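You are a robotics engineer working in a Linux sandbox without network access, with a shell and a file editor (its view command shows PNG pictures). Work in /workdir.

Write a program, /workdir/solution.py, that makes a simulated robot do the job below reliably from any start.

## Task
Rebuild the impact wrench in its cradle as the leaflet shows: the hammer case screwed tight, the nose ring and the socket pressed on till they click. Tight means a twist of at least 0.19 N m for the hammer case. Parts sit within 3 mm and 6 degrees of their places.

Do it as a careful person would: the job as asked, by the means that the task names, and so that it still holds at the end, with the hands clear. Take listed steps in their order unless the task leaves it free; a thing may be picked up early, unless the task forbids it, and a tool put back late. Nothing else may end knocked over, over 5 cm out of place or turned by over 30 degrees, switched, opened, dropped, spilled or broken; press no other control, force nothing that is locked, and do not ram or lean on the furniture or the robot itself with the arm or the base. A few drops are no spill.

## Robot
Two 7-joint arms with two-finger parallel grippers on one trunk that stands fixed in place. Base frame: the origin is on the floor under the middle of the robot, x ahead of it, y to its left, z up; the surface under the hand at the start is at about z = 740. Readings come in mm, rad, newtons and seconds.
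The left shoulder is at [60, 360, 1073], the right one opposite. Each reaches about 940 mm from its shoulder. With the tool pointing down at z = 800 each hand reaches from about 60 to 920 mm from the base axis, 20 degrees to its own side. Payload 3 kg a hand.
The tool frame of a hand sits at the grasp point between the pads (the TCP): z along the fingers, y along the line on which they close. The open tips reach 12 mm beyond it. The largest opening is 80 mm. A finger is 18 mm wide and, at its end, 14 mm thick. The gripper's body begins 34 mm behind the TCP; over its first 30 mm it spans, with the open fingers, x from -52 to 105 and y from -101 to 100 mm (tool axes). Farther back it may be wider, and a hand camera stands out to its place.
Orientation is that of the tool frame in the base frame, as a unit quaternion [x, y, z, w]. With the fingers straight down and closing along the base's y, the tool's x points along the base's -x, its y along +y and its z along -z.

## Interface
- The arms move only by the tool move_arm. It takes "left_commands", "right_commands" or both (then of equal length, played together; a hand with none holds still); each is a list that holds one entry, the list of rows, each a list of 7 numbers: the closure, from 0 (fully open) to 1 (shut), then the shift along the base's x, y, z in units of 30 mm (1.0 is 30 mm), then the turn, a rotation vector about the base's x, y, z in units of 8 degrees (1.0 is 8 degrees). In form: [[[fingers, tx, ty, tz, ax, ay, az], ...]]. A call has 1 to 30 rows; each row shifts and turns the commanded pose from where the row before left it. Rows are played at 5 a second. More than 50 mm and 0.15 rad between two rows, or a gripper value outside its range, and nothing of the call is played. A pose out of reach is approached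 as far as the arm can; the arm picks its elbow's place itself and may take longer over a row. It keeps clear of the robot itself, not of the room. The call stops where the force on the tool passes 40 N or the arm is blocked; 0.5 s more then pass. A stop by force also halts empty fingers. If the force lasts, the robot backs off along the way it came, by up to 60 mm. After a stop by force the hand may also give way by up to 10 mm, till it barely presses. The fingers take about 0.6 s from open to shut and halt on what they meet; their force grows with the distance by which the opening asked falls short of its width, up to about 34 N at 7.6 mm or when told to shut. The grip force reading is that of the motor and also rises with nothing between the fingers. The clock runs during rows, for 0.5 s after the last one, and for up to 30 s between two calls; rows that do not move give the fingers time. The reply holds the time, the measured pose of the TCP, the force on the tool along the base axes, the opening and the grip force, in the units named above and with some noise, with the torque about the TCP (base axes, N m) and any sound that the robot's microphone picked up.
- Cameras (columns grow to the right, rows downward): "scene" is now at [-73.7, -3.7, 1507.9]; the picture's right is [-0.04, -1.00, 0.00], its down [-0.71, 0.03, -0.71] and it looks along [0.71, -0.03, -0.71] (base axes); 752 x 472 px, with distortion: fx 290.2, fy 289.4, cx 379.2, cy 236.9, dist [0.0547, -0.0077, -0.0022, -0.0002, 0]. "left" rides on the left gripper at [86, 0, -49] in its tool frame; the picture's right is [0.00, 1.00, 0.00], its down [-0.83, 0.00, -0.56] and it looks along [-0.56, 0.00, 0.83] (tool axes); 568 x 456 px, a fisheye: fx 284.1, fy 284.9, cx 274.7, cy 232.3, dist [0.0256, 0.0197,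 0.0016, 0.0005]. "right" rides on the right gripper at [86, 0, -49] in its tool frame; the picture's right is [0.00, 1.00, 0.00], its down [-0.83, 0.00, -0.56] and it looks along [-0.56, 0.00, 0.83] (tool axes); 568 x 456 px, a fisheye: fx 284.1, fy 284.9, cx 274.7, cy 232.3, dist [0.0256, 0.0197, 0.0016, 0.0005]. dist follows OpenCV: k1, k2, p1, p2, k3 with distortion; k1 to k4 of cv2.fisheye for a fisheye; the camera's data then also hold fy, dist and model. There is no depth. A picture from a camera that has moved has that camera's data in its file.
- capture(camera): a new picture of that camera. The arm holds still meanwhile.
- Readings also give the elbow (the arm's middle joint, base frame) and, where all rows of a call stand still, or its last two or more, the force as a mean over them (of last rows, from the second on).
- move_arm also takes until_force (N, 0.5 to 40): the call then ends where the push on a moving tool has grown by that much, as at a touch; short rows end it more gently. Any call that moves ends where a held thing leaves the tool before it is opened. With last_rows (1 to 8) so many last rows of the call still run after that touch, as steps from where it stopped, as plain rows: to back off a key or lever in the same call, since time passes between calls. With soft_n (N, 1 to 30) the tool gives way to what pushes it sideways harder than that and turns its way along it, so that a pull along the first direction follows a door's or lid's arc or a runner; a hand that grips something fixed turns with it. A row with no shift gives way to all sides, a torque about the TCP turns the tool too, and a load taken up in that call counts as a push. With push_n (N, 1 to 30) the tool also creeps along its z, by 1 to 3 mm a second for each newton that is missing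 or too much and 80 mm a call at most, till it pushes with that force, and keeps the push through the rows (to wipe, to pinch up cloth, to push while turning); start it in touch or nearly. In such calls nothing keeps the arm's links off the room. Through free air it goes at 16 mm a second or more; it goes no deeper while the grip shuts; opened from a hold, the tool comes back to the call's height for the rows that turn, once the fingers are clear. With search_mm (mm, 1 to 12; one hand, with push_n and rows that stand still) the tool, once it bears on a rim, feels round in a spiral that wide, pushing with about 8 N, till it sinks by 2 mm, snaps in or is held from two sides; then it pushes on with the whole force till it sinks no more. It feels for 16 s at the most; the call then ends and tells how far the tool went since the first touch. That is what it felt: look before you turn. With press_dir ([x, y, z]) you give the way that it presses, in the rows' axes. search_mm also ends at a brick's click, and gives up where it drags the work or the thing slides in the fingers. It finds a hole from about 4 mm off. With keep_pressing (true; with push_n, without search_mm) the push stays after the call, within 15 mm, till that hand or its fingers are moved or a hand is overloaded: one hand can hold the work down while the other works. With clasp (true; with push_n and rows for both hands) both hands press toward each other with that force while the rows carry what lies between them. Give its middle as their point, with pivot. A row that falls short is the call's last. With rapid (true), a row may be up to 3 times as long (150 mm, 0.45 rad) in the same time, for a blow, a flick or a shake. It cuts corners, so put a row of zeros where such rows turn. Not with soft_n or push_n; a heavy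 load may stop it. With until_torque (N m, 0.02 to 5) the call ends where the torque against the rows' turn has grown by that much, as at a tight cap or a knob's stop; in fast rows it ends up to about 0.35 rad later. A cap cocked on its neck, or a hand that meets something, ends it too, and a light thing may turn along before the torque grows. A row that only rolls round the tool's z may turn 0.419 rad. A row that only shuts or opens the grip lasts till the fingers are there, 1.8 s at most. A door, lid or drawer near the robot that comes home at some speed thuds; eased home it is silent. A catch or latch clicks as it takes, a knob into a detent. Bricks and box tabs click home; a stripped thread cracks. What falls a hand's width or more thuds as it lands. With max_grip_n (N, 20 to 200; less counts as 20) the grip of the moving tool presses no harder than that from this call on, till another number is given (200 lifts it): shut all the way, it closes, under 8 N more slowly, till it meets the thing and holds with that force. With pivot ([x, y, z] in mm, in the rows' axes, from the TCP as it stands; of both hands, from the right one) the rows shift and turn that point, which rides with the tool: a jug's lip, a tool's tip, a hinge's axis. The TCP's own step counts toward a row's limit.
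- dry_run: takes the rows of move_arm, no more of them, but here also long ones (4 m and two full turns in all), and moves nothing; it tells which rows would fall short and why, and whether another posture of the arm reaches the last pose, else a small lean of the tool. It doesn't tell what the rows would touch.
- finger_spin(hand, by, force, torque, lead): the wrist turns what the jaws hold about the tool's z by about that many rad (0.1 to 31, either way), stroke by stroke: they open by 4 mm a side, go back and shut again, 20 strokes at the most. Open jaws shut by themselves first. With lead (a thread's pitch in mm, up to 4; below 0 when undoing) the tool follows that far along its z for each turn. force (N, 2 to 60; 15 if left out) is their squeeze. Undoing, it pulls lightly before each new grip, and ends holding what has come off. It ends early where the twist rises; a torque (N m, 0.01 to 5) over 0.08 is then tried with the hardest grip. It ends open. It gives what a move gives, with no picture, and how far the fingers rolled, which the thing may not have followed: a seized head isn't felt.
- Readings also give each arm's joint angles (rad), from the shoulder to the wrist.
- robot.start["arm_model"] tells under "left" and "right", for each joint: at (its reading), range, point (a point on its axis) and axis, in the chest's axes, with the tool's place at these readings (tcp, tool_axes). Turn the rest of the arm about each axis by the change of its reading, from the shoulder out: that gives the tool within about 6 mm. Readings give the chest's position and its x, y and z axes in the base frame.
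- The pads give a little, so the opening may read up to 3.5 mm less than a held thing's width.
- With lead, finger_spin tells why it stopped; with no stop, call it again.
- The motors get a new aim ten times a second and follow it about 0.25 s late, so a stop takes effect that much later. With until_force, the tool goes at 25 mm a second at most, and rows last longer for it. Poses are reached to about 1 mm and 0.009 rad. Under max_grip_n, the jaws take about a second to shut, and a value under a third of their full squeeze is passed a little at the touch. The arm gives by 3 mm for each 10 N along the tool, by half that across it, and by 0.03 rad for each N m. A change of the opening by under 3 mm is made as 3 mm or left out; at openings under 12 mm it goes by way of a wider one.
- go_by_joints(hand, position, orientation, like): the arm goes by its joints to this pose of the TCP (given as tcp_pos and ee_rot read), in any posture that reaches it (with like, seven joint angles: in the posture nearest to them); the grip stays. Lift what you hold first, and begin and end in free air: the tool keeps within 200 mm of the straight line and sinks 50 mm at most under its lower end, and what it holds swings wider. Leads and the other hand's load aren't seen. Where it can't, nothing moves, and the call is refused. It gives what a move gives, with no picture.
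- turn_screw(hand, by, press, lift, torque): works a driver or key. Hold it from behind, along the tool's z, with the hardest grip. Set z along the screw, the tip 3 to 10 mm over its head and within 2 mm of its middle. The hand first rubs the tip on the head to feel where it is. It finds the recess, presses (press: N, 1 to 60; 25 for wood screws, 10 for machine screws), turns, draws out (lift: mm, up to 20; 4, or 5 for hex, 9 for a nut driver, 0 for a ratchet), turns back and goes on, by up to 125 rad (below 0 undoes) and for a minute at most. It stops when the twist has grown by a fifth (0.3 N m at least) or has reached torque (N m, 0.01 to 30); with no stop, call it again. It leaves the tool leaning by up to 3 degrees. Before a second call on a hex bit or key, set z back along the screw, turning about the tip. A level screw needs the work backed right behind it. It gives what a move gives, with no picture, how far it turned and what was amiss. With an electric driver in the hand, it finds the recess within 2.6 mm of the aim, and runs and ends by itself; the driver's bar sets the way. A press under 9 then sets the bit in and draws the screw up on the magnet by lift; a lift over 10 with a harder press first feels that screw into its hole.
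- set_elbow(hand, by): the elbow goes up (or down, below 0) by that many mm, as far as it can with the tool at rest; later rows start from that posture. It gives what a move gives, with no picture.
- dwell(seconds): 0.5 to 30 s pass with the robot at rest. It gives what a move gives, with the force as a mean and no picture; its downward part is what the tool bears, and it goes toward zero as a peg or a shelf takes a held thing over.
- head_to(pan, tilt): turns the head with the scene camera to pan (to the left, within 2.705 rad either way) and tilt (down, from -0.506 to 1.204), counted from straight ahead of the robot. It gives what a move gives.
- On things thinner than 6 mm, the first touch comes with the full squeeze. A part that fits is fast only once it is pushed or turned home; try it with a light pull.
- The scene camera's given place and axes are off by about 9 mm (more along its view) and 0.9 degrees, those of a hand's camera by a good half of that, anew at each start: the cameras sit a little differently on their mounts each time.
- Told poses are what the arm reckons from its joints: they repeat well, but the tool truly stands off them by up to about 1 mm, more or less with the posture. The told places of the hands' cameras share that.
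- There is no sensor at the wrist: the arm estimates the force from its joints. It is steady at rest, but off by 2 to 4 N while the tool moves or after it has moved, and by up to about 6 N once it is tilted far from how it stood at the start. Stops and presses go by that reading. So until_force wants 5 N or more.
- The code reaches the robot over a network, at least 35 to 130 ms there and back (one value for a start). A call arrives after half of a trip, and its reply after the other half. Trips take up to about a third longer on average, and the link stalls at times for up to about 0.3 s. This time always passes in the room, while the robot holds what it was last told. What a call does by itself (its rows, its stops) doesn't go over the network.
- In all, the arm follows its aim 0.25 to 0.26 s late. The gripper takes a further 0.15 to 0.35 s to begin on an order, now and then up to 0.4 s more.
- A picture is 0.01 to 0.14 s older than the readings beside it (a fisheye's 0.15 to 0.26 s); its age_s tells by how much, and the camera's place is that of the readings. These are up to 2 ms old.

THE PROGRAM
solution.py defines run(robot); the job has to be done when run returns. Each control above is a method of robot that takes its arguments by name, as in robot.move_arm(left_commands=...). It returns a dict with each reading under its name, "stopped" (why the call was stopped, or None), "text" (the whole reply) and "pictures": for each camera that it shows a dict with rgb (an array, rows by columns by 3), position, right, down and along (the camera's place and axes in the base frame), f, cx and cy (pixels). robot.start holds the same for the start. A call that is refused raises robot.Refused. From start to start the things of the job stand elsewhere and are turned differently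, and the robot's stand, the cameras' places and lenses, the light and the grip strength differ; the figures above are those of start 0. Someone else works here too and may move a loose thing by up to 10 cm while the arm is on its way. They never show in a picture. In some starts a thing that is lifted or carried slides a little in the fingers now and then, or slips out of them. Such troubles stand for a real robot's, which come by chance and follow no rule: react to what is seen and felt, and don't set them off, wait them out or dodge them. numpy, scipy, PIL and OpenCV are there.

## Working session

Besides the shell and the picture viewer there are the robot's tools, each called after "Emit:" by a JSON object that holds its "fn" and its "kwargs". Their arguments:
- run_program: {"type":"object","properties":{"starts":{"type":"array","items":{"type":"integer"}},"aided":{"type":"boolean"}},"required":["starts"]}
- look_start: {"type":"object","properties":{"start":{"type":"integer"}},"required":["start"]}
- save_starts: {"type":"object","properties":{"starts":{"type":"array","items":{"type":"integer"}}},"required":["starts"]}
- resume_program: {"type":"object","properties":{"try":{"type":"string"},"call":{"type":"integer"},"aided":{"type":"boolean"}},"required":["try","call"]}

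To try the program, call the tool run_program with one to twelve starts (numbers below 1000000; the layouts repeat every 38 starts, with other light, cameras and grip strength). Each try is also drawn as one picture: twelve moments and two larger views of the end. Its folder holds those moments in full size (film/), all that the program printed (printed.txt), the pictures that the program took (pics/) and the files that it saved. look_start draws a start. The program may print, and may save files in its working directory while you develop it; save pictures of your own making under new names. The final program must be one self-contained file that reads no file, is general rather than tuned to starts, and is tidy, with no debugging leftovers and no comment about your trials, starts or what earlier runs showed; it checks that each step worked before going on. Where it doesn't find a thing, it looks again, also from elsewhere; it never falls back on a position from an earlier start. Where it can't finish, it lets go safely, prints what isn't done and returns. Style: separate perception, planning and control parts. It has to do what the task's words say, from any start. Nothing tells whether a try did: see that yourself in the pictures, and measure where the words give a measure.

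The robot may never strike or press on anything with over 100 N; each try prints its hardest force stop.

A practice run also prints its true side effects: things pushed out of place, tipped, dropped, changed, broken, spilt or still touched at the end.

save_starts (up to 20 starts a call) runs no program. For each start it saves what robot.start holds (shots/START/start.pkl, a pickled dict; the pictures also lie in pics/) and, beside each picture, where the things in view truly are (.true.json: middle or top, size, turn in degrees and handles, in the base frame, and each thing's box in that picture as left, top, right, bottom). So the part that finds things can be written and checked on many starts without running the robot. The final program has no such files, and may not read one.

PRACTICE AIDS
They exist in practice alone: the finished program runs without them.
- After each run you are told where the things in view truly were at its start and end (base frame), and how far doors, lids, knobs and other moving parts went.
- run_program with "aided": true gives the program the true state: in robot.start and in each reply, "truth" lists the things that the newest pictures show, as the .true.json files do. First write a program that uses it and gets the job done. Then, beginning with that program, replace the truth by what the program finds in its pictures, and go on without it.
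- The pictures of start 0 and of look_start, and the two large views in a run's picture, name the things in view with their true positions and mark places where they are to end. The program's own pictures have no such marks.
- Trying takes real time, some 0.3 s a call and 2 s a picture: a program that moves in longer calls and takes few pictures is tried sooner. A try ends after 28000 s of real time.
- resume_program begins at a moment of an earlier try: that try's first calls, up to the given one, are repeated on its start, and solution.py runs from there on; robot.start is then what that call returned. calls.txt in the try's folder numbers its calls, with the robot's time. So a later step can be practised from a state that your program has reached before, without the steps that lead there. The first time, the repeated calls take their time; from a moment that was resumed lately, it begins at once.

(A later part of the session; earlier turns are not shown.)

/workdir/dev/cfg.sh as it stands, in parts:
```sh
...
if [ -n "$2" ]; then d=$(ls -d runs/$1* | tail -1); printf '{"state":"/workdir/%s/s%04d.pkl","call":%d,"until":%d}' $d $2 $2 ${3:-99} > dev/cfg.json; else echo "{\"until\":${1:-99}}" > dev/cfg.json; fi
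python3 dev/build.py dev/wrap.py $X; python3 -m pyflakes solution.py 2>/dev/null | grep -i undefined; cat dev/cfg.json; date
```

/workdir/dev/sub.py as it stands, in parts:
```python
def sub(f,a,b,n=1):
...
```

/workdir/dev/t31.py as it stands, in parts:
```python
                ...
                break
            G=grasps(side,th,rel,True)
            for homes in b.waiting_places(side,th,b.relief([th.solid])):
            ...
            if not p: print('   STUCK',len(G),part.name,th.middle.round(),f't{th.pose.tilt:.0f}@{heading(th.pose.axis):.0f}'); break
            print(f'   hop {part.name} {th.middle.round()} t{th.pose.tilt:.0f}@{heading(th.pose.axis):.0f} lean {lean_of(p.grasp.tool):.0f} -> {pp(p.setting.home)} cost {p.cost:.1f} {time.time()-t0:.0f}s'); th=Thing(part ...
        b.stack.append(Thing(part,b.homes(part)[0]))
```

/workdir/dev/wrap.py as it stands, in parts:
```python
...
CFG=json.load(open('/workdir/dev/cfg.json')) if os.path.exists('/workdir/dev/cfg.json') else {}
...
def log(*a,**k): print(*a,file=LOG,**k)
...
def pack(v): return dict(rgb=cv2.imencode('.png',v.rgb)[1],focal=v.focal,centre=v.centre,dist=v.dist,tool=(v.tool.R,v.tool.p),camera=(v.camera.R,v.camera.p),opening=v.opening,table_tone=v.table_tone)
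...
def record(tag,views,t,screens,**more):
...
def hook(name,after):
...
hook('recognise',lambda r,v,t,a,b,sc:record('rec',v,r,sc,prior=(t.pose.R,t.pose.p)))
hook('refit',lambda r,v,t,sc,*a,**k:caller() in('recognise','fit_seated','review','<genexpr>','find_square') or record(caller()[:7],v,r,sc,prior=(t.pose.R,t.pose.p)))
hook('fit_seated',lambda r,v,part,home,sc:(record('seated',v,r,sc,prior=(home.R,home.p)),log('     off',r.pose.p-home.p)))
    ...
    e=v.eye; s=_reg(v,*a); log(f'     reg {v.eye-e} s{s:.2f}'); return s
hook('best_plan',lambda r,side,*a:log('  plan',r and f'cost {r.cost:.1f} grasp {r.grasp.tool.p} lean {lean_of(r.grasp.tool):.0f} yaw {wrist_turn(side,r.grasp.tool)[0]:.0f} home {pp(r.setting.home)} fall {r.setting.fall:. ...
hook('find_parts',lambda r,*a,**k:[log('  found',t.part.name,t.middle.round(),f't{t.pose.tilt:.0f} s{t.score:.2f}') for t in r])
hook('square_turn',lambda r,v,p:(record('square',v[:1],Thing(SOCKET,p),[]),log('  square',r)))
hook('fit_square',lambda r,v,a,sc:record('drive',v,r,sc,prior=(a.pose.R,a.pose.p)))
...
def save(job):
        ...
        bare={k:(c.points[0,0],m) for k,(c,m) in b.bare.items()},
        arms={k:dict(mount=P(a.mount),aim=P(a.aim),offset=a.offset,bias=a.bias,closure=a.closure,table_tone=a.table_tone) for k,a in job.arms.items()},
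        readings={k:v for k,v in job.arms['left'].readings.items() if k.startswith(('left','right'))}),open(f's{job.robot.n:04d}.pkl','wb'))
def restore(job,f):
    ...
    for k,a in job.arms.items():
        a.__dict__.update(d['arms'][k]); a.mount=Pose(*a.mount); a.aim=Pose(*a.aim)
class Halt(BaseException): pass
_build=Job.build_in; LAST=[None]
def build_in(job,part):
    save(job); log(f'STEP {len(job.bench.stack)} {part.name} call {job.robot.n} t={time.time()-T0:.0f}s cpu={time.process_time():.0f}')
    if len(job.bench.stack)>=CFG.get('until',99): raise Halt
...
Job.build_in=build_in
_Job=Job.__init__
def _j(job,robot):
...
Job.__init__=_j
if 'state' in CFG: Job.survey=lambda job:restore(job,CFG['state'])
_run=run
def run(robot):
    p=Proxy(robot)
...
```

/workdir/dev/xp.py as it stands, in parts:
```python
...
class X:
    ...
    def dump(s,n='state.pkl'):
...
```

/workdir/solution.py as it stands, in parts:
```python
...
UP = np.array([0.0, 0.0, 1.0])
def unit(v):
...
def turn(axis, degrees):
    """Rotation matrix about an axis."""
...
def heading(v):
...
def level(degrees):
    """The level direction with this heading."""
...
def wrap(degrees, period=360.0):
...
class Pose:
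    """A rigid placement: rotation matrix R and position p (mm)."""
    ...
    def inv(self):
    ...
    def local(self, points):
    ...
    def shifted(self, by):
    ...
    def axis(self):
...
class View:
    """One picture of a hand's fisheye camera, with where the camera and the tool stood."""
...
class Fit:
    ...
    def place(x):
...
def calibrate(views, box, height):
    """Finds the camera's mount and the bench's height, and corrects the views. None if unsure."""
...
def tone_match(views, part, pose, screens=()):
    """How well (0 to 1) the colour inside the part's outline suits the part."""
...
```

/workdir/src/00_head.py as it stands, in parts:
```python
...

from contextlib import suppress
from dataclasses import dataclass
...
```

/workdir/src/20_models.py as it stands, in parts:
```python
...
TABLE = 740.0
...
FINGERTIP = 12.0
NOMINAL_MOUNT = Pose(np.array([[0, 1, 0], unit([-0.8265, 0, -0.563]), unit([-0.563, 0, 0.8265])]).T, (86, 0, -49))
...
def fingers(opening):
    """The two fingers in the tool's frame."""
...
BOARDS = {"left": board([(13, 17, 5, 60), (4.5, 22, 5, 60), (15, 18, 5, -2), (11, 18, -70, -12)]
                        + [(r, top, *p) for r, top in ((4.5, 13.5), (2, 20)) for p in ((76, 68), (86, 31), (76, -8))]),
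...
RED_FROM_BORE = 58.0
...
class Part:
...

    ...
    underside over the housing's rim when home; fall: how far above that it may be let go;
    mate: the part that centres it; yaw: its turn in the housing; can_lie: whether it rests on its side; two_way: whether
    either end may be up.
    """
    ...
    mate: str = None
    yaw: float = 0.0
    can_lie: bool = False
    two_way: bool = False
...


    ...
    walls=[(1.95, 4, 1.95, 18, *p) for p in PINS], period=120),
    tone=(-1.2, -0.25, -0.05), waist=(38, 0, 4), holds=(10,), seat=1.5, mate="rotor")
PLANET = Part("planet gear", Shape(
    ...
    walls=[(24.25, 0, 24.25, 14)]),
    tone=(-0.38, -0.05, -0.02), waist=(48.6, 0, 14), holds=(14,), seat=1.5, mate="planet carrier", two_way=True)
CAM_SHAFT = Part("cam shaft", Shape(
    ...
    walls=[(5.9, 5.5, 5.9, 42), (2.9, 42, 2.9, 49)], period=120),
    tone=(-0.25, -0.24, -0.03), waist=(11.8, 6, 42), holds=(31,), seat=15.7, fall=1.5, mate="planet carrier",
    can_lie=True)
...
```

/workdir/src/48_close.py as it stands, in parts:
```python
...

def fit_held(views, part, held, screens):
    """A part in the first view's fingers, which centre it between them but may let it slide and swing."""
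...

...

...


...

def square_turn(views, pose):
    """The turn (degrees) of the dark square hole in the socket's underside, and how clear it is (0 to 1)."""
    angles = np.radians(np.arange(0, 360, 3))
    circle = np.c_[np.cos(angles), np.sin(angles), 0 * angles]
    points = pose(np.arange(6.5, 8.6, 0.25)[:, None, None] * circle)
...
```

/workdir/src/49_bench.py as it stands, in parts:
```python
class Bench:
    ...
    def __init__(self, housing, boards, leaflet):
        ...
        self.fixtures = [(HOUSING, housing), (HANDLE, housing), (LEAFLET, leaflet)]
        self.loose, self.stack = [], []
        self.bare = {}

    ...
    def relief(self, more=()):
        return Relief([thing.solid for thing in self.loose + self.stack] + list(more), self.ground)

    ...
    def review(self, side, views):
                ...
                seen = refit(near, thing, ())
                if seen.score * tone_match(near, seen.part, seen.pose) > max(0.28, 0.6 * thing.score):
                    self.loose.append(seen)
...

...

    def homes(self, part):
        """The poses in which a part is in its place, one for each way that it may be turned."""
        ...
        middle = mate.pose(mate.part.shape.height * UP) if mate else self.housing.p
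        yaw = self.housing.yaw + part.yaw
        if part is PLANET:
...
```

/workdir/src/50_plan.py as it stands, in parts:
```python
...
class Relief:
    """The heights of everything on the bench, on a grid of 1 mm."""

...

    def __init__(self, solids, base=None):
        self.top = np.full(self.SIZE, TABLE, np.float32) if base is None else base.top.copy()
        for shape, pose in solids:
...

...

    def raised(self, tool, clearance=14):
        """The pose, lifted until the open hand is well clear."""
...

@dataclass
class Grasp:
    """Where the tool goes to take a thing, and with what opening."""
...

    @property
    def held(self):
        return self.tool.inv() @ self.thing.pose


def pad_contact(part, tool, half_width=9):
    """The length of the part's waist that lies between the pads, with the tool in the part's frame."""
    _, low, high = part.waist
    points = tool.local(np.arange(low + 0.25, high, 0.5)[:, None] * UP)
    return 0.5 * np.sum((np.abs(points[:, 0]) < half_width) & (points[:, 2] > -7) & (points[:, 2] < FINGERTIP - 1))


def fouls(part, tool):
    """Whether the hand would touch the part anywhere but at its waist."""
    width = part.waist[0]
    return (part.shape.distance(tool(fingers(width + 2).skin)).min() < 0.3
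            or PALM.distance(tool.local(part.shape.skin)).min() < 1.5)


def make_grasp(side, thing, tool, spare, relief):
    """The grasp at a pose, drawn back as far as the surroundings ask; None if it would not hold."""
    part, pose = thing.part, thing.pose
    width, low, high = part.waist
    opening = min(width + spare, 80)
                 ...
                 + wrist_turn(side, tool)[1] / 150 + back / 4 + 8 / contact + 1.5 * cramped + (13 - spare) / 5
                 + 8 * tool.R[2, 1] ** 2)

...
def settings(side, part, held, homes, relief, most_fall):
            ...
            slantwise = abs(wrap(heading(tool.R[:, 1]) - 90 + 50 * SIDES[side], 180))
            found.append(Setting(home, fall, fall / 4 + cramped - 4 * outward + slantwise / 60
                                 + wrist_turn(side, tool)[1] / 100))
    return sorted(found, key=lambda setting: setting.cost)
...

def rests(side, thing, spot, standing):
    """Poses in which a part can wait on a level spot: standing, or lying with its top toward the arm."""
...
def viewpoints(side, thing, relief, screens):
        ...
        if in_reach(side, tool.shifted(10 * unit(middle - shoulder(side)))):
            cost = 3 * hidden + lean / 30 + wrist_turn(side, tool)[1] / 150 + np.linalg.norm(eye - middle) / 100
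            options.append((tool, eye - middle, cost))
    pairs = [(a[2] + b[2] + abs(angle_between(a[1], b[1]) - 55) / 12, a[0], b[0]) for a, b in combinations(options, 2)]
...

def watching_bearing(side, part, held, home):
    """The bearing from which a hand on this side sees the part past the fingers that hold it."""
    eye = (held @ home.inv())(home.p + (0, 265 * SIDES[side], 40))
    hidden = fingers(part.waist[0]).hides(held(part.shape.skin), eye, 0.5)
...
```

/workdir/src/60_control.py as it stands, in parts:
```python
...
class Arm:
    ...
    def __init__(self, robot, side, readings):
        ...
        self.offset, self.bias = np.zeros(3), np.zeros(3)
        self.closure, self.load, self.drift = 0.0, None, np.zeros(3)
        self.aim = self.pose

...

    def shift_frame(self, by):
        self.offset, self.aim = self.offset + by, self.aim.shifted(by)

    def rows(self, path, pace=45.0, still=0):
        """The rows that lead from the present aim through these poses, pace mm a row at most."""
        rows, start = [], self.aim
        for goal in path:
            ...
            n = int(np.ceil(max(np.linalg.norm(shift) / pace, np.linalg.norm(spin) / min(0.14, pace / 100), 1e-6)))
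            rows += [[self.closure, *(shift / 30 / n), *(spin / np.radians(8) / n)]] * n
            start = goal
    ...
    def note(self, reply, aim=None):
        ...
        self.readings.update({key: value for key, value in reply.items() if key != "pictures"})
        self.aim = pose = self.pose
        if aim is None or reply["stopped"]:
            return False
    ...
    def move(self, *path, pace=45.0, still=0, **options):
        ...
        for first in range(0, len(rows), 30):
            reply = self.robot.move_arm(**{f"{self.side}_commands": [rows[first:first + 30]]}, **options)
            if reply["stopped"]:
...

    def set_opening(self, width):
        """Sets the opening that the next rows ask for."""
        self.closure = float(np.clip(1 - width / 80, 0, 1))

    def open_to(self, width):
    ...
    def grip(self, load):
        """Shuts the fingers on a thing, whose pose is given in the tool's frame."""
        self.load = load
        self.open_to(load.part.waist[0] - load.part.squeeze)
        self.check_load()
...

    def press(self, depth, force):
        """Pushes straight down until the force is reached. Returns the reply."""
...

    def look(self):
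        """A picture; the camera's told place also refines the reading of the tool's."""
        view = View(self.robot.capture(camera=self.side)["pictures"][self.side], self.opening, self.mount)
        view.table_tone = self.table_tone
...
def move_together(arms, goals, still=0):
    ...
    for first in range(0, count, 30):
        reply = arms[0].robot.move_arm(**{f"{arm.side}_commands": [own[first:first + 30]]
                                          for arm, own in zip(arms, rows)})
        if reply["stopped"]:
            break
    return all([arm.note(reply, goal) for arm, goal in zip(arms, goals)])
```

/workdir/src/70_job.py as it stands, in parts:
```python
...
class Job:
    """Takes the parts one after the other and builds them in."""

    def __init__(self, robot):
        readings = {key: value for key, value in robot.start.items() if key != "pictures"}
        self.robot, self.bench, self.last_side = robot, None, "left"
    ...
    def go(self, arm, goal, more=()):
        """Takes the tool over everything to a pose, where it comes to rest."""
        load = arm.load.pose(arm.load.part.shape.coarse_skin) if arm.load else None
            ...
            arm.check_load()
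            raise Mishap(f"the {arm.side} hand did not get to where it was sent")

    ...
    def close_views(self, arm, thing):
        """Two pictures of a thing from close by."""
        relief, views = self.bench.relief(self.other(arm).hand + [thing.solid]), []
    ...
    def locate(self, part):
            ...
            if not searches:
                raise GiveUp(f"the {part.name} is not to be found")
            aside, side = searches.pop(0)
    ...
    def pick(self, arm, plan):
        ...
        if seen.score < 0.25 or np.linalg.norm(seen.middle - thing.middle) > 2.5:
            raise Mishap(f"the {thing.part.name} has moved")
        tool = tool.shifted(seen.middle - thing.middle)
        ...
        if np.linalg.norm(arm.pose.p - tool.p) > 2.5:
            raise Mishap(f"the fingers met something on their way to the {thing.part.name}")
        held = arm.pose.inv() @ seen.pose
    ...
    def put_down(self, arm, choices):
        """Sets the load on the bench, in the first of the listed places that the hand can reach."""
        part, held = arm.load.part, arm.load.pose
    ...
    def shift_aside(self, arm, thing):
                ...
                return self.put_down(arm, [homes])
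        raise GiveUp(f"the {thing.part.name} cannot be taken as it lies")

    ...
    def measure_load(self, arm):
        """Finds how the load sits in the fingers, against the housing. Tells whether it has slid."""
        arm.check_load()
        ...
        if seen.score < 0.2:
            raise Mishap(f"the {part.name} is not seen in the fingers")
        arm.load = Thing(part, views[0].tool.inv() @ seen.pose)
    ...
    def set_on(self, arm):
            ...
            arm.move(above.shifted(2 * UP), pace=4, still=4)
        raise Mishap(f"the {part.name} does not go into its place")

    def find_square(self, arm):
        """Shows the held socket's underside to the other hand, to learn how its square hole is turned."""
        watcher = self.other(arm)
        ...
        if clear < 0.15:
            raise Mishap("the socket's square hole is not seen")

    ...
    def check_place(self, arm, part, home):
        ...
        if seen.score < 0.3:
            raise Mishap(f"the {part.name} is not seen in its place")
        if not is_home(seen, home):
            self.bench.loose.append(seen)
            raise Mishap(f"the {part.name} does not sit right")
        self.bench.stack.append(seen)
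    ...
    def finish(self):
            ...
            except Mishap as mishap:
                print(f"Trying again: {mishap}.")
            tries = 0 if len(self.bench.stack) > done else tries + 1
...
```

```bash
cd /workdir && cp -r src src_bak3 && git -C /workdir status >/dev/null 2>&1; rm src/70_job.py && cat > src/70_survey.py <<'E'
# ======================================================================
# The first look round
# ======================================================================

# Camera places for the survey of the left half: yaw, lean, x and y from the bore, and the opening.
SURVEY = [(0, 0, -175, 135, 10), (0, 0, -175, 400, 80), (-90, 0, -105, 500, 45), (-90, 0, -25, 330, 80),
          (-90, 0, 95, 480, 10), (-70, 10, 125, 300, 45), (0, 15, 35, 400, 80), (0, 20, 75, 135, 80),
          (50, 0, 25, 150, 45), (70, 0, -115, 150, 80)]
CLOSE_SURVEY = [(0, 0, -150, 60, 80), (-60, 0, -20, 170, 80)]
ASIDES = [(0, 0, 0), (-30, 25, 0), (20, -20, -15)]


def survey_pose(side, bore, stop):
    yaw, lean, x, y, _ = stop
    return camera_at((bore[0] + x, bore[1] + y * SIDES[side], TABLE + 230), yaw * SIDES[side], lean)


def find_wrench(arms, pictures):
    """Roughly the middle of the red wrench, from the first pictures or else from other places."""
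    red = red_middle([View(pictures[arm.side], 80, NOMINAL_MOUNT) for arm in arms])
    for x, y in ((480, 170), (640, 200), (480, 380)):
        if red is None:
            move_together(arms, [camera_at((x, y * SIDES[arm.side], TABLE + 330)) for arm in arms], still=5)
            red = red_middle([arm.look() for arm in arms])
    if red is None:
        raise GiveUp("the wrench is not to be found")
    return red


def take_survey(arms, bore):
    """For each side, the pictures from the survey's places."""
    views = {arm.side: [] for arm in arms}
    for stop in SURVEY:
        for arm in arms:
            arm.set_opening(stop[-1])
        move_together(arms, [survey_pose(arm.side, bore, stop) for arm in arms], still=5)
        for arm in arms:
            views[arm.side].append(arm.look())
    return views


def adjust_arm(arm, views, red):
    """Learns the arm's camera and the table from its views. Returns the housing as this arm sees it."""
    x, y = int(red[0]), sorted(int(red[1]) + SIDES[arm.side] * dy for dy in (-50, 550))
    found = calibrate(views, (x - 250, x + 230, *y), TABLE)
    if found is None:
        raise Mishap(f"the {arm.side} camera could not be calibrated")
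    arm.mount, table = found
    arm.shift_frame((TABLE - table) * UP, views)
    arm.table_tone = Chart(views, (x - 240, x + 160, *y), TABLE).table_tone()
    for view in views:
        view.table_tone = arm.table_tone
    housing = find_housing(views, red)
    if housing.score < 0.25:
        raise Mishap(f"the {arm.side} camera does not show the housing")
    return housing.pose


def map_bench(arms, views, red):
    """Finds the housing, the boards, the leaflet and the parts, in one frame for both arms."""
    seen = [adjust_arm(arm, views[arm.side], red) for arm in arms]
    housing = Pose(turn(UP, np.mean([pose.yaw for pose in seen])), np.mean([pose.p for pose in seen], 0))
    if np.linalg.norm(seen[0].p - seen[1].p) > 6:
        raise Mishap("the two hands see the housing in different places")
    (x, y, _), charts, boards = housing.p, [], []
    for arm, pose in zip(arms, seen):
        arm.shift_frame((housing.p - pose.p) * (1, 1, 0), views[arm.side])
        span = sorted(y + SIDES[arm.side] * np.array([20, 560]))
        charts.append(Chart(views[arm.side], (x - 180, x + 335, *span), TABLE + 6))
        boards.append((BOARDS[arm.side], find_board(views[arm.side], charts[-1], BOARDS[arm.side]).pose))
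    bench = Bench(housing, boards, find_leaflet(charts, housing))
    first_hammer_part = STEPS.index(SEAT)
    bench.explore("left", views["left"], STEPS[:first_hammer_part], False)
    bench.explore("right", views["right"], STEPS[first_hammer_part:], False)
    return bench


def survey(arms, pictures):
    """The bench, looked over again from a little aside if the pictures do not tell enough."""
    red = find_wrench(arms, pictures)
    for aside in ASIDES:
        try:
            return map_bench(arms, take_survey(arms, red - RED_FROM_BORE * level(0) + aside), red)
        except Mishap as mishap:
            print(f"Looking again: {mishap}.")
    raise GiveUp("the bench could not be made out")
E
cat > src/75_job.py <<'E'
# ======================================================================
# The job
# ======================================================================

HOVER = 50.0
CASE_PITCH, CASE_RISE, CASE_TORQUE = 1.5, 5.0, 0.3
PRESS_OPENINGS = {NOSE_RING: 37, SOCKET: 6}
NUDGES = [(0, 0, 0), (0, 0, 0), (0.9, 0, 0), (-0.9, 0, 0), (0, 0.9, 0), (0, -0.9, 0)]


class Job:
    """Takes the parts one after the other and builds them in."""

    def __init__(self, robot):
        readings = {key: value for key, value in robot.start.items() if key != "pictures"}
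        self.arms = {side: Arm(robot, side, readings) for side in SIDES}
        self.robot, self.bench = robot, None
        self.worker, self.searches, self.work_in_doubt = self.arms["left"], 0, False

    @property
    def watcher(self):
        return self.other(self.worker)

    def other(self, arm):
        return next(other for other in self.arms.values() if other is not arm)

    # ---- getting about

    def relief(self, arm, more=()):
        return self.bench.relief(self.other(arm).hand + list(more))

    def go(self, arm, goal, more=()):
        """Takes the tool over everything to a pose, where it comes to rest."""
        load = arm.load.pose(arm.load.part.shape.coarse_skin) if arm.load else None
        openings = [round(arm.opening)] + [round(arm.asked_opening)] * (load is None)
        if not arm.move(*route(arm.side, arm.aim, goal, self.relief(arm, more), openings, load), still=4):
            arm.check_load()
            self.bench.barred.append(goal)
            raise Mishap(f"the {arm.side} hand did not get to where it was sent")

    def park(self, arm, bearing=0.0, more=()):
        goal = station(arm.side, self.bench.housing, self.bench.relief(more), bearing)
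        if np.linalg.norm(goal.p - arm.aim.p) > 5:
            arm.set_opening(80)
            self.go(arm, goal, more)

    def work_with(self, side, more=()):
        """Gives the work to one arm and takes the other out of its way."""
        self.worker = self.arms[side]
        self.park(self.watcher, more=more)
        return self.worker

    # ---- looking

    def close_views(self, thing):
        """Two pictures of a thing from close by."""
        arm, views = self.worker, []
        arm.set_opening(80)
        for tool in viewpoints(arm.side, thing, self.relief(arm, [thing.solid]), self.bench.screens(thing.middle)):
            self.go(arm, tool, [thing.solid])
            views.append(arm.look())
        return views

    def work_views(self, thing):
        """Close views of the work, lined up with it, where the thing may be on top."""
        views = self.close_views(thing)
        for view in views:
            register(view, self.bench.work, [thing.solid])
        return views

    def twin_views(self, thing):
        """A view of the work from each hand, the worker's first, and how far that one was off."""
        views = [self.worker.look(), self.watcher.look()]
        eye = views[0].eye
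        for view in views:
            register(view, self.bench.work, self.worker.hand + [thing.solid])
        return views, views[0].eye - eye

    def search(self, side, aside):
        """Looks over one half of the bench anew, from places that lie aside of the survey's."""
        unseen = [(self.bench.next_part.shape, self.bench.homes(self.bench.next_part)[0].shifted(30 * UP))]
        arm, views = self.work_with(side, unseen), []
        arm.set_opening(80)
        for stop in SURVEY + CLOSE_SURVEY:
            with suppress(Mishap):
                self.go(arm, self.relief(arm, unseen).raised(survey_pose(side, self.bench.housing.p + aside, stop)), unseen)
            views.append(arm.look())
        self.bench.review(side, views)

    def seek(self, part):
        """One more search for a part that is not known to lie anywhere, each time from elsewhere."""
        self.searches += 1
        if self.searches > 2 * len(ASIDES):
            raise GiveUp(f"the {part.name} is not to be found")
        if self.searches == 2 and self.inspect_work(0.35):
            return
        arm = self.worker if self.searches == 1 else self.watcher
        self.search(arm.side, ASIDES[(self.searches - 1) // 2])

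    def inspect_work(self, least_score):
        """Tells whether a lost part lies on the work; if not, makes sure that the tallest part still stands."""
        part = self.bench.next_part
        expected = Thing(part, self.bench.homes(part)[0])
        self.work_with(self.worker.side, [expected.solid])
        views = self.work_views(Thing(part, expected.pose.shifted(10 * UP)))
        if part in self.bench.missing:
            seen = find_on_work(views, part, expected.pose, self.bench.screens(expected.middle))
            if seen.score > least_score:
                self.bench.add(seen, expected.pose, part not in (CASE, NOSE_RING, SOCKET))
                return True
        self.bench.verify_stack(views)
        return False

    def locate(self, thing):
        """The loose thing as close views show it, or None if it is not there."""
        self.work_with(self.bench.side_of(thing.middle))
        views = self.close_views(thing)
        self.bench.loose.remove(thing)
        seen = recognise(views, thing, -7, 7, self.bench.screens(thing.middle))
        if seen.score < (0.38 if self.searches < 2 else 0.3):
            return None
        return drive_end_first(views, seen) if thing.part is SOCKET else seen

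    # ---- taking and putting down

    def reach_for(self, grasp):
        """Brings the open fingers round a thing, after a last look at it. Returns the thing as seen."""
        arm, thing = self.worker, grasp.thing
        arm.set_opening(grasp.opening)
        self.go(arm, grasp.tool.shifted(-HOVER * grasp.tool.axis), [thing.solid])
        seen = refit([arm.look()], thing, self.bench.screens(thing.middle), (2, 2, 0.03), (0.1, 0.1, 0.1))
        if seen.score < 0.25 or np.linalg.norm(seen.middle - thing.middle) > 2.5:
            raise Mishap(f"the {thing.part.name} has moved")
        tool = grasp.tool.shifted(seen.middle - thing.middle)
        arm.move(*[tool.shifted(-way * tool.axis) for way in (7, 4, 2, 1, 0)], pace=5, still=2, until_force=8)
        if np.linalg.norm(arm.pose.p - tool.p) > 2.5:
            arm.back_off(HOVER)
            raise Mishap(f"the fingers met something on their way to the {thing.part.name}")
        return seen

    def pick(self, grasp):
        """Takes a thing; if that fails, it counts as loose again and the grasp is not tried twice."""
        arm, part = self.worker, grasp.thing.part
        try:
            seen = self.reach_for(grasp)
            held = arm.pose.inv() @ seen.pose
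            pinch = held.inv().p[2] * UP
            arm.grip(Thing(part, held.shifted((0, -held(pinch)[1], 0))))
        except Mishap:
            self.bench.loose.append(grasp.thing)
            self.bench.barred.append(grasp.tool)
            raise
        self.searches = 0

    def put_down(self, choices):
        """Sets the load on the bench, in the first of the listed places that the hand can reach."""
        arm, load = self.worker, self.worker.load
        for homes in choices:
            for setting in settings(arm.side, load.part, load.pose, homes, self.relief(arm), 8)[:1]:
                tool = setting.home @ load.pose.inv()
                self.go(arm, tool.shifted(20 * UP))
                arm.move(tool.shifted((setting.fall - 1.5) * UP), pace=1.5, still=2, until_force=5)
                self.bench.loose.append(Thing(load.part, setting.home, 0.4))
                return arm.let_go(HOVER)
        raise GiveUp(f"there is no place to put the {load.part.name} down")

    def shift_aside(self, thing):
        """Moves a thing that cannot be built in as it lies to a better place, or at least off its obstacle."""
        arm, relief = self.worker, self.relief(self.worker)
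        places = self.bench.waiting_places(arm.side, thing, self.bench.relief([thing.solid]))
        plan = relocation(arm.side, thing, places, self.bench.homes(thing.part), relief)
        if plan:
            self.pick(plan.grasp)
            return self.put_down([[plan.setting.home]])
        self.bench.loose.append(thing)
        shove = best_shove(arm.side, thing, relief)
        if shove is None:
            raise Mishap(f"the {thing.part.name} cannot be taken as it lies")
        grasp, shift = shove
        self.bench.barred.append(grasp.tool)
        self.reach_for(grasp)
        arm.move(arm.aim.shifted(shift), pace=2, still=3, until_force=10)
        thing.pose = thing.pose.shifted(0.85 * (arm.pose.p - grasp.tool.p) * (1, 1, 0))
        arm.move(arm.aim.shifted(-2 * unit(shift)), still=2)
        arm.back_off(HOVER)

    # ---- setting in

    def measure_load(self):
        """Finds how the load sits in the fingers, against the housing. Tells whether it has slid."""
        arm = self.worker
        arm.check_load()
        part, held = arm.load.part, arm.load.pose
        views, arm.drift = self.twin_views(Thing(part, arm.pose @ held))
        seen = fit_held(views, part, held, self.bench.work + arm.hand)
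        if seen.score < 0.2:
            raise Mishap(f"the {part.name} is not seen in the fingers")
        arm.load = Thing(part, views[0].tool.inv() @ seen.pose)
        return np.linalg.norm(arm.load.pose(part.shape.skin) - held(part.shape.skin), axis=1).max() > 3.5

    def line_up(self, setting):
        """Brings the load over its place until it is seen to sit still. Returns the setting that then fits."""
        arm, part = self.worker, self.worker.load.part

        def best_of(homes):
            return next(iter(settings(arm.side, part, arm.load.pose, homes, self.relief(arm), part.fall + 1.5)), None)

        for _ in range(4):
            if setting is None:
                setting = best_of(self.bench.homes(part))
                if setting is None:
                    break
                self.go(arm, setting.home.shifted((self.bench.entry(part, setting.home) + 16) * UP) @ arm.load.pose.inv())
            setting = None if self.measure_load() else best_of([setting.home])
            if setting:
                return setting
        raise Mishap(f"the {part.name} cannot be set in as it is held")

    def set_in(self):
        """Lowers the load until it is in its place and lets it go. Returns its home."""
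        arm, part, setting = self.worker, self.worker.load.part, None
        for nudge in NUDGES:
            setting = self.line_up(setting)
            tool = (setting.home @ arm.load.pose.inv()).shifted(-arm.drift)
            above = tool.shifted((max(self.bench.entry(part, setting.home), setting.fall) + 4) * UP + nudge)
            arm.settle(above)
            arm.sink(arm.aim.p[2] - tool.p[2] - setting.fall + 1.5, 6)
            arm.check_load()
            if arm.pose.p[2] - tool.p[2] < max(part.fall, setting.fall) + 1:
                arm.let_go(HOVER)
                return setting.home
            arm.move(above.shifted(2 * UP), pace=4, still=4)
        raise Mishap(f"the {part.name} does not go into its place")

    def look_at_part(self, part, home):
        """A part that was let go at its home, as the hands see it; from closer by if in doubt."""
        views, _ = self.twin_views(Thing(part, home))
        seen = fit_seated(views, part, home, self.bench.work + self.worker.hand)
        if seen.score < 0.36 or not is_home(seen, home):
            seen = find_on_work(self.work_views(Thing(part, home)), part, home, self.bench.screens(home.p))
        if seen.score < 0.3:
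            raise Mishap(f"the {part.name} is not seen in its place")
        return seen

    # ---- fastening

    def turn_case(self, home, angle):
        """Turns the case from above. Tells whether it has stopped at the full twist and stays so."""
        arm, opening, start = self.worker, CASE.waist[0] + 10, home.shifted(CASE_RISE * UP)
        tool = from_above(arm.side, start(CASE.holds[0] * UP), self.relief(arm), opening)
        arm.set_opening(opening)
        self.go(arm, tool.shifted(35 * UP), [(CASE.shape, start)])
        arm.move(tool, pace=5, still=2, until_force=8)
        tight = False
        for _ in range(5 if angle > 0 else 1):
            tight = tight or arm.spin(angle, CASE_TORQUE, CASE_PITCH)
        arm.open_to(opening)
        arm.back_off(HOVER)
        return tight

    def screw_on(self, home):
        """Screws the case tight; if it jams askew, turns it back and starts anew."""
        for _ in range(3):
            tight, seen = self.turn_case(home, 20), self.look_at_part(CASE, home)
            if is_home(seen, home) == tight:
                return seen, tight
            if tight:
                self.turn_case(home, -7)
        raise GiveUp("the hammer case does not screw on tight")

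    def press_on(self, part, home):
        """Presses a part down with the fingertips. Tells whether it has clicked."""
        arm, opening, room = self.worker, PRESS_OPENINGS[part], part.fall + 6
        tool = from_above(arm.side, home((part.shape.height + FINGERTIP) * UP), self.relief(arm), opening)
        arm.set_opening(opening)
        for depth in (14, 22, 26):
            if not arm.heard_click:
                self.go(arm, tool.shifted(room * UP), [(part.shape, home.shifted(part.fall * UP))])
                arm.sink(room + depth, 33)
                arm.move(tool.shifted(HOVER * UP), pace=10, still=4)
        return arm.heard_click

    def find_square_drive(self):
        """Measures how the anvil's square drive stands, now that the case is on."""
        anvil, ring = self.bench.latest(ANVIL.name), self.bench.latest(NOSE_RING.name)
        self.work_with(self.worker.side)
        views = self.work_views(Thing(NOSE_RING, ring.pose.shifted(10 * UP)))
        seen = fit_square(views, anvil, [thing.solid for thing in self.bench.stack[-2:]])
        if seen.score > 0.25:
            anvil.pose = seen.pose

    def find_square_hole(self):
        """Shows the held socket's underside to the other hand, to learn how its square hole is turned."""
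        arm, watcher = self.worker, self.watcher
        holding, watching = showing(arm.side, arm.load.pose, self.bench.housing)
        aside = watching.shifted(60 * SIDES[watcher.side] * level(90))
        self.go(arm, holding)
        watcher.move(aside, watching, still=4)
        views = [arm.look(), watcher.look(), watcher.look()]
        watcher.move(aside)
        self.park(watcher)
        arm.check_load()
        seen = fit_held(views[:2], SOCKET, arm.load.pose, arm.hand[:1])
        angle, clear = square_turn(views[1:], seen)
        arm.load = Thing(SOCKET, views[0].tool.inv() @ seen.pose @ Pose(turn(UP, angle)))
        if clear < 0.15:
            raise Mishap("the socket's square hole is not seen")

    # ---- the whole

    def build_in(self, thing):
        """One attempt to bring a loose thing into its place."""
        part = thing.part
        if part is SOCKET:
            self.find_square_drive()
        thing = self.locate(thing)
        if thing is None:
            return
        side, relief = self.worker.side, self.relief(self.worker)
        plan = best_plan(side, grasps(side, thing, relief), self.bench.homes(part), relief, part.fall)
        if plan is None:
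            return self.shift_aside(thing)
        self.park(self.watcher, watching_bearing(self.watcher.side, plan), [thing.solid])
        self.pick(plan.grasp)
        if part is SOCKET:
            self.find_square_hole()
        home = self.set_in()
        if part is CASE:
            seen, fast = self.screw_on(home)
        else:
            fast = part not in PRESS_OPENINGS or self.press_on(part, home)
            seen = self.look_at_part(part, home)
        if not self.bench.add(seen, home, fast):
            raise Mishap(f"the {part.name} does not sit right")

    def free_hand(self):
        arm = self.worker
        if arm.load:
            thing = Thing(arm.load.part, arm.pose @ arm.load.pose)
            self.put_down(self.bench.waiting_places(arm.side, thing, self.relief(arm)))

    def advance(self):
        """Does the next thing that is due: tidying after a mishap, a search or an attempt."""
        self.free_hand()
        part = self.bench.next_part
        thing = next((thing for thing in self.bench.loose if thing.part is part), None)
        if self.work_in_doubt:
            self.work_in_doubt = False
            self.inspect_work(0.42)
        elif thing:
            self.build_in(thing)
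        else:
            self.seek(part)

    def finish(self):
        """Works until all parts are built in."""
        self.bench = survey(list(self.arms.values()), self.robot.start["pictures"])
        most, attempts = 0, 0
        while len(self.bench.stack) < len(STEPS):
            try:
                self.advance()
            except Mishap as mishap:
                print(f"Trying again: {mishap}.")
                self.work_in_doubt |= np.linalg.norm((self.worker.pose.p - self.bench.housing.p)[:2]) < 70
            attempts += 1
            if len(self.bench.stack) > most:
                most, attempts, self.searches = len(self.bench.stack), 0, 0
                self.bench.barred.clear()
            elif attempts > 24:
                raise GiveUp(f"the {self.bench.next_part.name} could not be built in")

    def clear_hands(self):
        """Puts down what is held and takes both hands away from the work."""
        if self.bench is None:
            return
        with suppress(Mishap, GiveUp):
            self.free_hand()
        with suppress(Mishap):
            if self.worker.load:
                self.worker.sink(self.worker.pose.p[2] - TABLE, 5)
                self.worker.let_go(HOVER)
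        for arm in (self.watcher, self.worker):
            with suppress(Mishap):
                self.park(arm)


def run(robot):
    job = Job(robot)
    try:
        job.finish()
        print("The wrench is rebuilt.")
    except GiveUp as reason:
        undone = STEPS[len(job.bench.stack):] if job.bench else STEPS
        print(f"Stopping: {reason}. Not built in: {', '.join(part.name for part in undone)}.")
    job.clear_hands()
E
python3 - <<'E'
import sys; sys.path.insert(0,'dev')
from sub import sub
c='60_control.py'
sub(c,'''        self.closure, self.load, self.drift = 0.0, None, np.zeros(3)
''','''        self.asked_opening, self.load, self.drift, self.heard_click = 80.0, None, np.zeros(3), False
''')
sub(c,'''    @property
    def force(self):
        return np.array(self.read("contact_force"))

''','')
sub(c,'''    def shift_frame(self, by):
        self.offset, self.aim = self.offset + by, self.aim.shifted(by)
''','''    def shift_frame(self, by, views):
        self.offset, self.aim = self.offset + by, self.aim.shifted(by)
        for view in views:
            view.shift(by)

    def call(self, control, **arguments):
        try:
            return getattr(self.robot, control)(**arguments)
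        except self.robot.Refused as refusal:
            raise Mishap(f"the robot refused a call ({refusal})") from refusal
''')
sub(c,'rows, start = [], self.aim','rows, start, closure = [], self.aim, 1 - self.asked_opening / 80')
sub(c,'[[self.closure,','[[closure,',0)
sub(c,'''        self.aim = pose = self.pose
''','''        self.heard_click |= any(sound in str(reply.get("heard")) for sound in ("snap", "click"))
        self.aim = pose = self.pose
''')
sub(c,'''reply = self.robot.move_arm(**{f"{self.side}_commands": [rows[first:first + 30]]}, **options)''','''reply = self.call("move_arm", **{f"{self.side}_commands": [rows[first:first + 30]]}, **options)''')
sub(c,'''    def set_opening(self, width):
        """Sets the opening that the next rows ask for."""
        self.closure = float(np.clip(1 - width / 80, 0, 1))
''','''    def sink(self, depth, force):
        """Goes slowly straight down, until the push has grown by the force."""
        self.move(self.aim.shifted(-depth * UP), pace=1.3, still=2, until_force=force)

    def back_off(self, way):
        self.move(self.aim.shifted(-way * self.aim.axis), pace=10, still=4)

    def set_opening(self, width):
        """Sets the opening that the next rows ask for."""
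        self.asked_opening = float(np.clip(width, 0, 80))
''')
sub(c,'        self.load = load\n','        self.load, self.heard_click = load, False\n')
s=open('src/'+c).read()
a=s.index('    def press(self'); b=s.index('    def look(self)')
s=s[:a]+'''    def let_go(self, way):
        self.open_to(self.load.part.waist[0] + 6)
        self.load = None
        self.back_off(way)

    def spin(self, angle, torque, pitch):
        """Screws what stands between the fingers. True if it bears the torque and hardly turns any more."""
        reply = self.call("finger_spin", hand=self.side, by=angle, force=15, torque=torque if angle > 0 else 2 * torque,
                          lead=float(np.copysign(pitch, angle)))
        self.note(reply)
        self.set_opening(self.opening)
        return "rose to the torque" in str(reply["stopped"]) and abs(reply["fingers rolled"]) < 1

'''+s[b:]
s=s.replace('self.robot.capture(camera=self.side)','self.call("capture", camera=self.side)').replace('''        reply = arms[0].robot.move_arm(**{f"{arm.side}_commands": [own[first:first + 30]]
                                          for arm, own in zip(arms, rows)})''','''        reply = arms[0].call("move_arm", **{f"{arm.side}_commands": [own[first:first + 30]]
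                                            for arm, own in zip(arms, rows)})''').replace('''    return all([arm.note(reply, goal) for arm, goal in zip(arms, goals)])''','''    for arm, goal in zip(arms, goals):
        arm.note(reply, goal)''')
open('src/'+c,'w').write(s)

m='20_models.py'
sub(m,'    yaw: float = 0.0\n','    yaw: float = None\n')
sub(m,'seat=1.5, mate="rotor")','seat=1.8, mate="rotor", yaw=0)')
sub(m,'seat=1.5, mate="planet carrier", two_way','seat=1.8, mate="planet carrier", two_way')
sub(m,'seat=15.7','seat=16.2')
sub(m,'''    mate: the part that centres it; yaw: its turn in the housing; can_lie: whether it rests on its side; two_way: whether
    either end may be up.''','''    mate: the part that centres it; yaw: its turn in the housing, if that matters; can_lie: whether
    it rests on its side; two_way: whether either end may be up; squeeze: how far under its width
    the fingers are told to shut.''')

b='49_bench.py'
sub(b,'''        self.loose, self.stack = [], []
''','''        self.loose, self.stack, self.barred = [], [], []
''')
sub(b,'''+ list(more), self.ground)''','''+ list(more), self.ground, self.barred)''')
sub(b,'''    @property
    def missing(self):
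        """The parts that are neither built in nor known to lie somewhere."""
        parts = STEPS[len(self.stack):]
        for thing in self.loose:
            parts.remove(thing.part)
        return parts
''','''    @property
    def next_part(self):
        return STEPS[len(self.stack)]

    @property
    def missing(self):
        """The parts that are neither built in nor known to lie somewhere."""
        return list((Counter(STEPS[len(self.stack):]) - Counter(thing.part for thing in self.loose)).elements())

    def add(self, thing, home, fast):
        """Counts a thing as built in if it is fast and at home, else as loose. Tells which."""
        done = fast and is_home(thing, home)
        (self.stack if done else self.loose).append(thing)
        return done

    def verify_stack(self, views):
        """Takes the tallest part, and those after it, off the stack if it no longer stands there."""
        if views and self.stack and not self.latest(CASE.name):
            tallest = max(self.stack, key=lambda thing: thing.pose.p[2] + thing.part.shape.height)
            others = [(HOUSING, self.housing)] + [thing.solid for thing in self.stack if thing is not tallest]
            if refit(views, tallest, others, (0.5, 0.5, 0.5), (0.5, 0.5, 3)).score < 0.25:
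                del self.stack[self.stack.index(tallest):]
''')
sub(b,'''                if seen.score * tone_match(near, seen.part, seen.pose) > max(0.28, 0.6 * thing.score):''','''                still_there = seen.score * tone_match(near, seen.part, seen.pose) > max(0.36, 0.6 * thing.score)
                if still_there and seen.part in self.missing:''')
sub(b,'yaw = self.housing.yaw + part.yaw','yaw = self.housing.yaw + (part.yaw or 0)')
sub(b,'''    def homes(self, part):''','''    def entry(self, part, home):
        """How far above its home a part is just clear of the work."""
        return max(0.0, -self.relief().gap(home(part.shape.skin), 3))

    def homes(self, part):''')
sub('00_head.py','from contextlib','from collections import Counter\nfrom contextlib')
sub('45_scene.py','@dataclass\nclass Thing','@dataclass(eq=False)\nclass Thing')
sub('48_close.py','''def fit_held(''','''def find_on_work(views, part, home, screens):
    """A part as close views show it at its home or askew above it."""
    seated, askew = fit_seated(views, part, home, screens), recognise(views, Thing(part, home), 0, 30, screens)
    return askew if askew.score > seated.score + 0.08 else seated


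def is_home(thing, home):
    """Whether a thing sits well within what is asked."""
    part, off = thing.part, thing.middle - home(thing.part.shape.middle)
    tilt = min(thing.pose.tilt, 180 - thing.pose.tilt) if part.two_way else thing.pose.tilt
    turned = part.yaw is not None and abs(wrap(thing.pose.yaw - home.yaw, part.shape.period)) > 5
    return bool(np.linalg.norm(off[:2]) < 2.2 and abs(off[2]) < 2.5 and tilt < 4.5 and not turned)


def fit_held(''')
sub('48_close.py','''def square_turn(views, pose):''','''def square_turn(views, socket):''')
sub('48_close.py','''    angles = np.radians(np.arange(0, 360, 3))
''','''    pose, angles = refit(views, socket, (), (1, 1, 1), (0.1, 0.1, 0.1)).pose, np.radians(np.arange(0, 360, 3))
''')

p='50_plan.py'
sub(p,'''    """The heights of everything on the bench, on a grid of 1 mm."""''','''    """What is in a hand's way: the heights of all things on a grid of 1 mm, and tool poses that have failed."""''')
sub(p,'''    def __init__(self, solids, base=None):
''','''    def __init__(self, solids, base=None, barred=()):
        self.barred = barred
''')
sub(p,'''    def raised(self''','''    def bars(self, tool):
        """Whether a pose is like one that has failed, at or a little before that one."""
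        return any(np.trace(tool.R.T @ other.R) > 2.88 and np.linalg.norm((tool.p - other.p)[:2])
                   < 15 + 50 * np.linalg.norm(tool.axis[:2]) for other in self.barred)

    def raised(self''')
sub(p,'''                 + 8 * tool.R[2, 1] ** 2)''','''                 + 8 * tool.R[2, 1] ** 2 + 6 * relief.bars(tool))''')
sub(p,'''fall / 4 + cramped - 4 * outward + slantwise / 60
                                 + wrist_turn(side, tool)[1] / 100))''','''fall / 4 + cramped - 4 * min(outward, 0.65) + slantwise / 60
                                 + wrist_turn(side, tool)[1] / 100 + 6 * relief.bars(tool)))''')
sub(p,'''np.linalg.norm(eye - middle) / 100
            options.append((tool, eye - middle, cost))''','''np.linalg.norm(eye - middle) / 100
            options.append((tool, eye - middle, cost + 6 * relief.bars(tool)))''')
sub(p,'''def watching_bearing(side, part, held, home):
    """The bearing from which a hand on this side sees the part past the fingers that hold it."""
''','''def watching_bearing(side, plan):
    """The bearing from which a hand on this side sees the part past the fingers that hold it."""
    part, held, home = plan.grasp.thing.part, plan.grasp.held, plan.setting.home
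''')
sub(p,'''def rests(side''','''def relocation(side, thing, places, homes, relief):
    """A plan to one of the places (lists of poses), if possible to one from which it can be built in."""
    options, fallback = grasps(side, thing, relief, anyhow=True), None
    for poses in places if options else ():
        plan = best_plan(side, options, poses, relief, 3)
        if plan and best_plan(side, grasps(side, Thing(thing.part, plan.setting.home), relief), homes, relief,
                              thing.part.fall):
            return plan
        fallback = fallback or plan
    return fallback


def best_shove(side, thing, relief, way=24):
    """How the open fingers, astride a thing, can push it toward free room: a grasp and a shift, or None."""
    points, options = thing.pose(thing.part.shape.skin), []
    for yaw, hold in product(range(0, 360, 15), (0.25, 0.5, 0.75)):
        tool = Pose(tool_axes(yaw), thing.pose(hold * thing.part.shape.height * UP))
        between = points[np.abs(tool.local(points)[:, 0]) < 12]
        opening = 2 * np.abs(tool.local(between)[:, 1]).max() + 7
        for shift in (way * tool.R[:, 1], -way * tool.R[:, 1]):
            gap = min(relief.hand_gap(tool.shifted(share * shift), round(opening)) for share in (0, 0.5, 1))
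            start = tool.shifted(max(0.8 - gap, points[:, 2].max() - tool.p[2] - 30) * UP)
            bite = between[:, 2].max() - start.p[2] + FINGERTIP
            if opening < 80 and bite > 3 and in_reach(side, start) and relief.gap(points + shift, 2) > -2.5:
                crowded = np.mean(relief.heights(points + shift, 25) > points[:, 2].min() + 3)
                cost = 3 * crowded + 4 / bite + abs(hold - 0.5) + wrist_turn(side, start)[1] / 300 + relief.bars(start)
                options.append((Grasp(thing, start, opening, cost), shift))
    return min(options, key=lambda option: option[0].cost, default=None)


def rests(side''')

w='dev/wrap.py'
sub(w,"hook('square_turn',lambda r,v,p:(record('square',v[:1],Thing(SOCKET,p),[]),log('  square',r)))","hook('square_turn',lambda r,v,p:(record('square',v[:1],p,[]),log('  square',np.array(r))))")
sub(w,"'<genexpr>','find_square')","'<genexpr>','square_turn')")
sub(w,"hook('best_plan',lambda r,side,*a:log(","hook('best_shove',lambda r,*a:log('  shove',r and (r[0].tool.p,r[0].opening,r[1])))\nhook('best_plan',lambda r,side,*a:log(")
sub(w,"closure=a.closure","asked_opening=a.asked_opening")
sub(w,"        readings={k:v","        worker=job.worker.side,searches=job.searches,doubt=job.work_in_doubt,barred=[P(p) for p in b.barred],\n        readings={k:v")
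sub(w,"a.aim=Pose(*a.aim)\n","a.aim=Pose(*a.aim)\n        if 'closure' in d['arms'][k]: a.asked_opening=80*(1-a.closure)\n    job.worker=job.arms[d.get('worker','left')]; job.searches=d.get('searches',0); job.work_in_doubt=d.get('doubt',False); b.barred+=[Pose(*p) for p in d.get('barred',[])]\n    return b\n")
s=open(w).read()
a=s.index('_build=Job.build_in'); b=s.index('_Job=Job.__init__')
s=s[:a]+'''_adv=Job.advance
def advance(job):
    if not job.worker.load: save(job)
    log(f'STEP {len(job.bench.stack)} {job.bench.next_part.name} call {job.robot.n} t={time.time()-T0:.0f}s cpu={time.process_time():.0f}'+' DOUBT'*bool(job.work_in_doubt))
    if len(job.bench.stack)>=CFG.get('until',99): raise Halt
    return _adv(job)
Job.advance=advance
_mb=map_bench
def map_bench(arms,views,red):
    b=_mb(arms,views,red); pickle.dump({k:[pack(v) for v in V] for k,V in views.items()},open('views.pkl','wb')); return b
_rv=Bench.review
def review(b,side,views):
    pickle.dump({side:[pack(v) for v in views]},open(f'views{JOB.robot.n:04d}.pkl','wb')); log('  SEARCH',side,[p.name for p in b.missing]); return _rv(b,side,views)
Bench.review=review
'''+s[b:]
s=s.replace("if 'state' in CFG: Job.survey=lambda job:restore(job,CFG['state'])","if 'state' in CFG: survey=lambda *a:restore(JOB,CFG['state'])")
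s=s.replace("_run=run\n","_run=run; _print=print\ndef print(*a):\n    log('PRINT',*a)\n    if not a[0].startswith('Trying'): _print(a[0][:150])\n")
open(w,'w').write(s)
s=open('dev/t31.py').read()
a=s.index('            G=grasps'); b=s.index("            print(f'   hop")
s=s[:a]+'''            p=relocation(side,th,b.waiting_places(side,th,b.relief([th.solid])),b.homes(part),rel)
            if not p:
                sh=best_shove(side,th,rel); print('   SHOVE' if sh else '   STUCK',part.name,th.middle.round(),f't{th.pose.tilt:.0f}@{heading(th.pose.axis):.0f}',sh and (sh[1],sh[0].tool.p,round(sh[0].opening),round(sh[0].cost,1)))
                if not sh: break
                th=Thing(part,th.pose.shifted(.85*sh[1])); continue
'''+s[b:]
open('dev/t31.py','w').write(s)
E
dev/cfg.sh; python3 -m pyflakes solution.py | head; cd dev; python3 t31.py 0 2 5
```

```text
{"until":99}
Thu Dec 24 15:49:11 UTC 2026
0
   hop hammer case [ 811. -187.  779.] t90@1 lean 0 -> [583.88 -73.3  769.7 ] t90.0@-128 y-128.1 cost 7.5 1s
   hammer case    [ 555. -110.  770.] t90 cost 4.7 lean 30>60 contact 14.5 fall 0.0 yaw 52>210 0.2s
2
   hop rotor [874. 234. 751.] t91@-5 lean 29 -> [679.92 397.67 752.4 ] t90.0@136 y135.8 cost 12.7 0s
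   rotor          [657. 420. 752.] t90 cost 5.9 lean 30>60 contact 13.5 fall 0.0 yaw -44>-210 0.2s
   hop anvil [ 677. -126.  750.] t96@108 lean 18 -> [ 676.08 -483.03  750.35] t90.0@-143 y-153.5 cost 14.7 0s
   anvil          [ 659. -496.  750.] t90 cost 8.5 lean 30>60 contact 15.0 fall 0.0 yaw 37>-79 0.1s
   hop hammer case [ 774. -125.  770.] t90@1 lean 15 -> [ 696.19 -467.76  769.7 ] t90.0@-143 y-142.9 cost 8.7 1s
   hammer case    [ 659. -496.  770.] t90 cost 4.7 lean 30>60 contact 14.5 fall 0.0 yaw 37>210 0.2s
5
   SHOVE anvil [ 652. -129.  749.] t96@139 (array([-20.78,  12.  ,   0.  ]), array([ 644.2 , -122.41,  761.61]), 77, np.float64(1.4))
   hop anvil [ 635. -119.  749.] t96@139 lean 9 -> [ 669.14 -437.88  750.34] t90.0@-139 y-128.9 cost 12.0 0s
   hop anvil [ 653. -452.  750.] t90@-139 lean 30 -> [ 565. -128.  740.] t0.0@21 y31.1 cost 6.6 1s
   anvil          [ 565. -128.  761.] t0 cost 1.2 lean 0>0 contact 18.0 fall 0.0 yaw 6>65 0.8s
   hop hammer case [ 785. -171.  778.] t90@50 lean 15 -> [ 713.15 -461.15  769.7 ] t90.0@171 y171.2 cost 8.0 1s
   hammer case    [ 667. -454.  770.] t90 cost 4.9 lean 30>60 contact 14.5 fall 0.0 yaw -9>210 0.3s
   socket         [ 801. -376.  758.] t106 cost 10.0 lean 49>60 contact 12.0 fall 0.0 yaw -94>14 0.1s
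python3.13: No module named pyflakes
```

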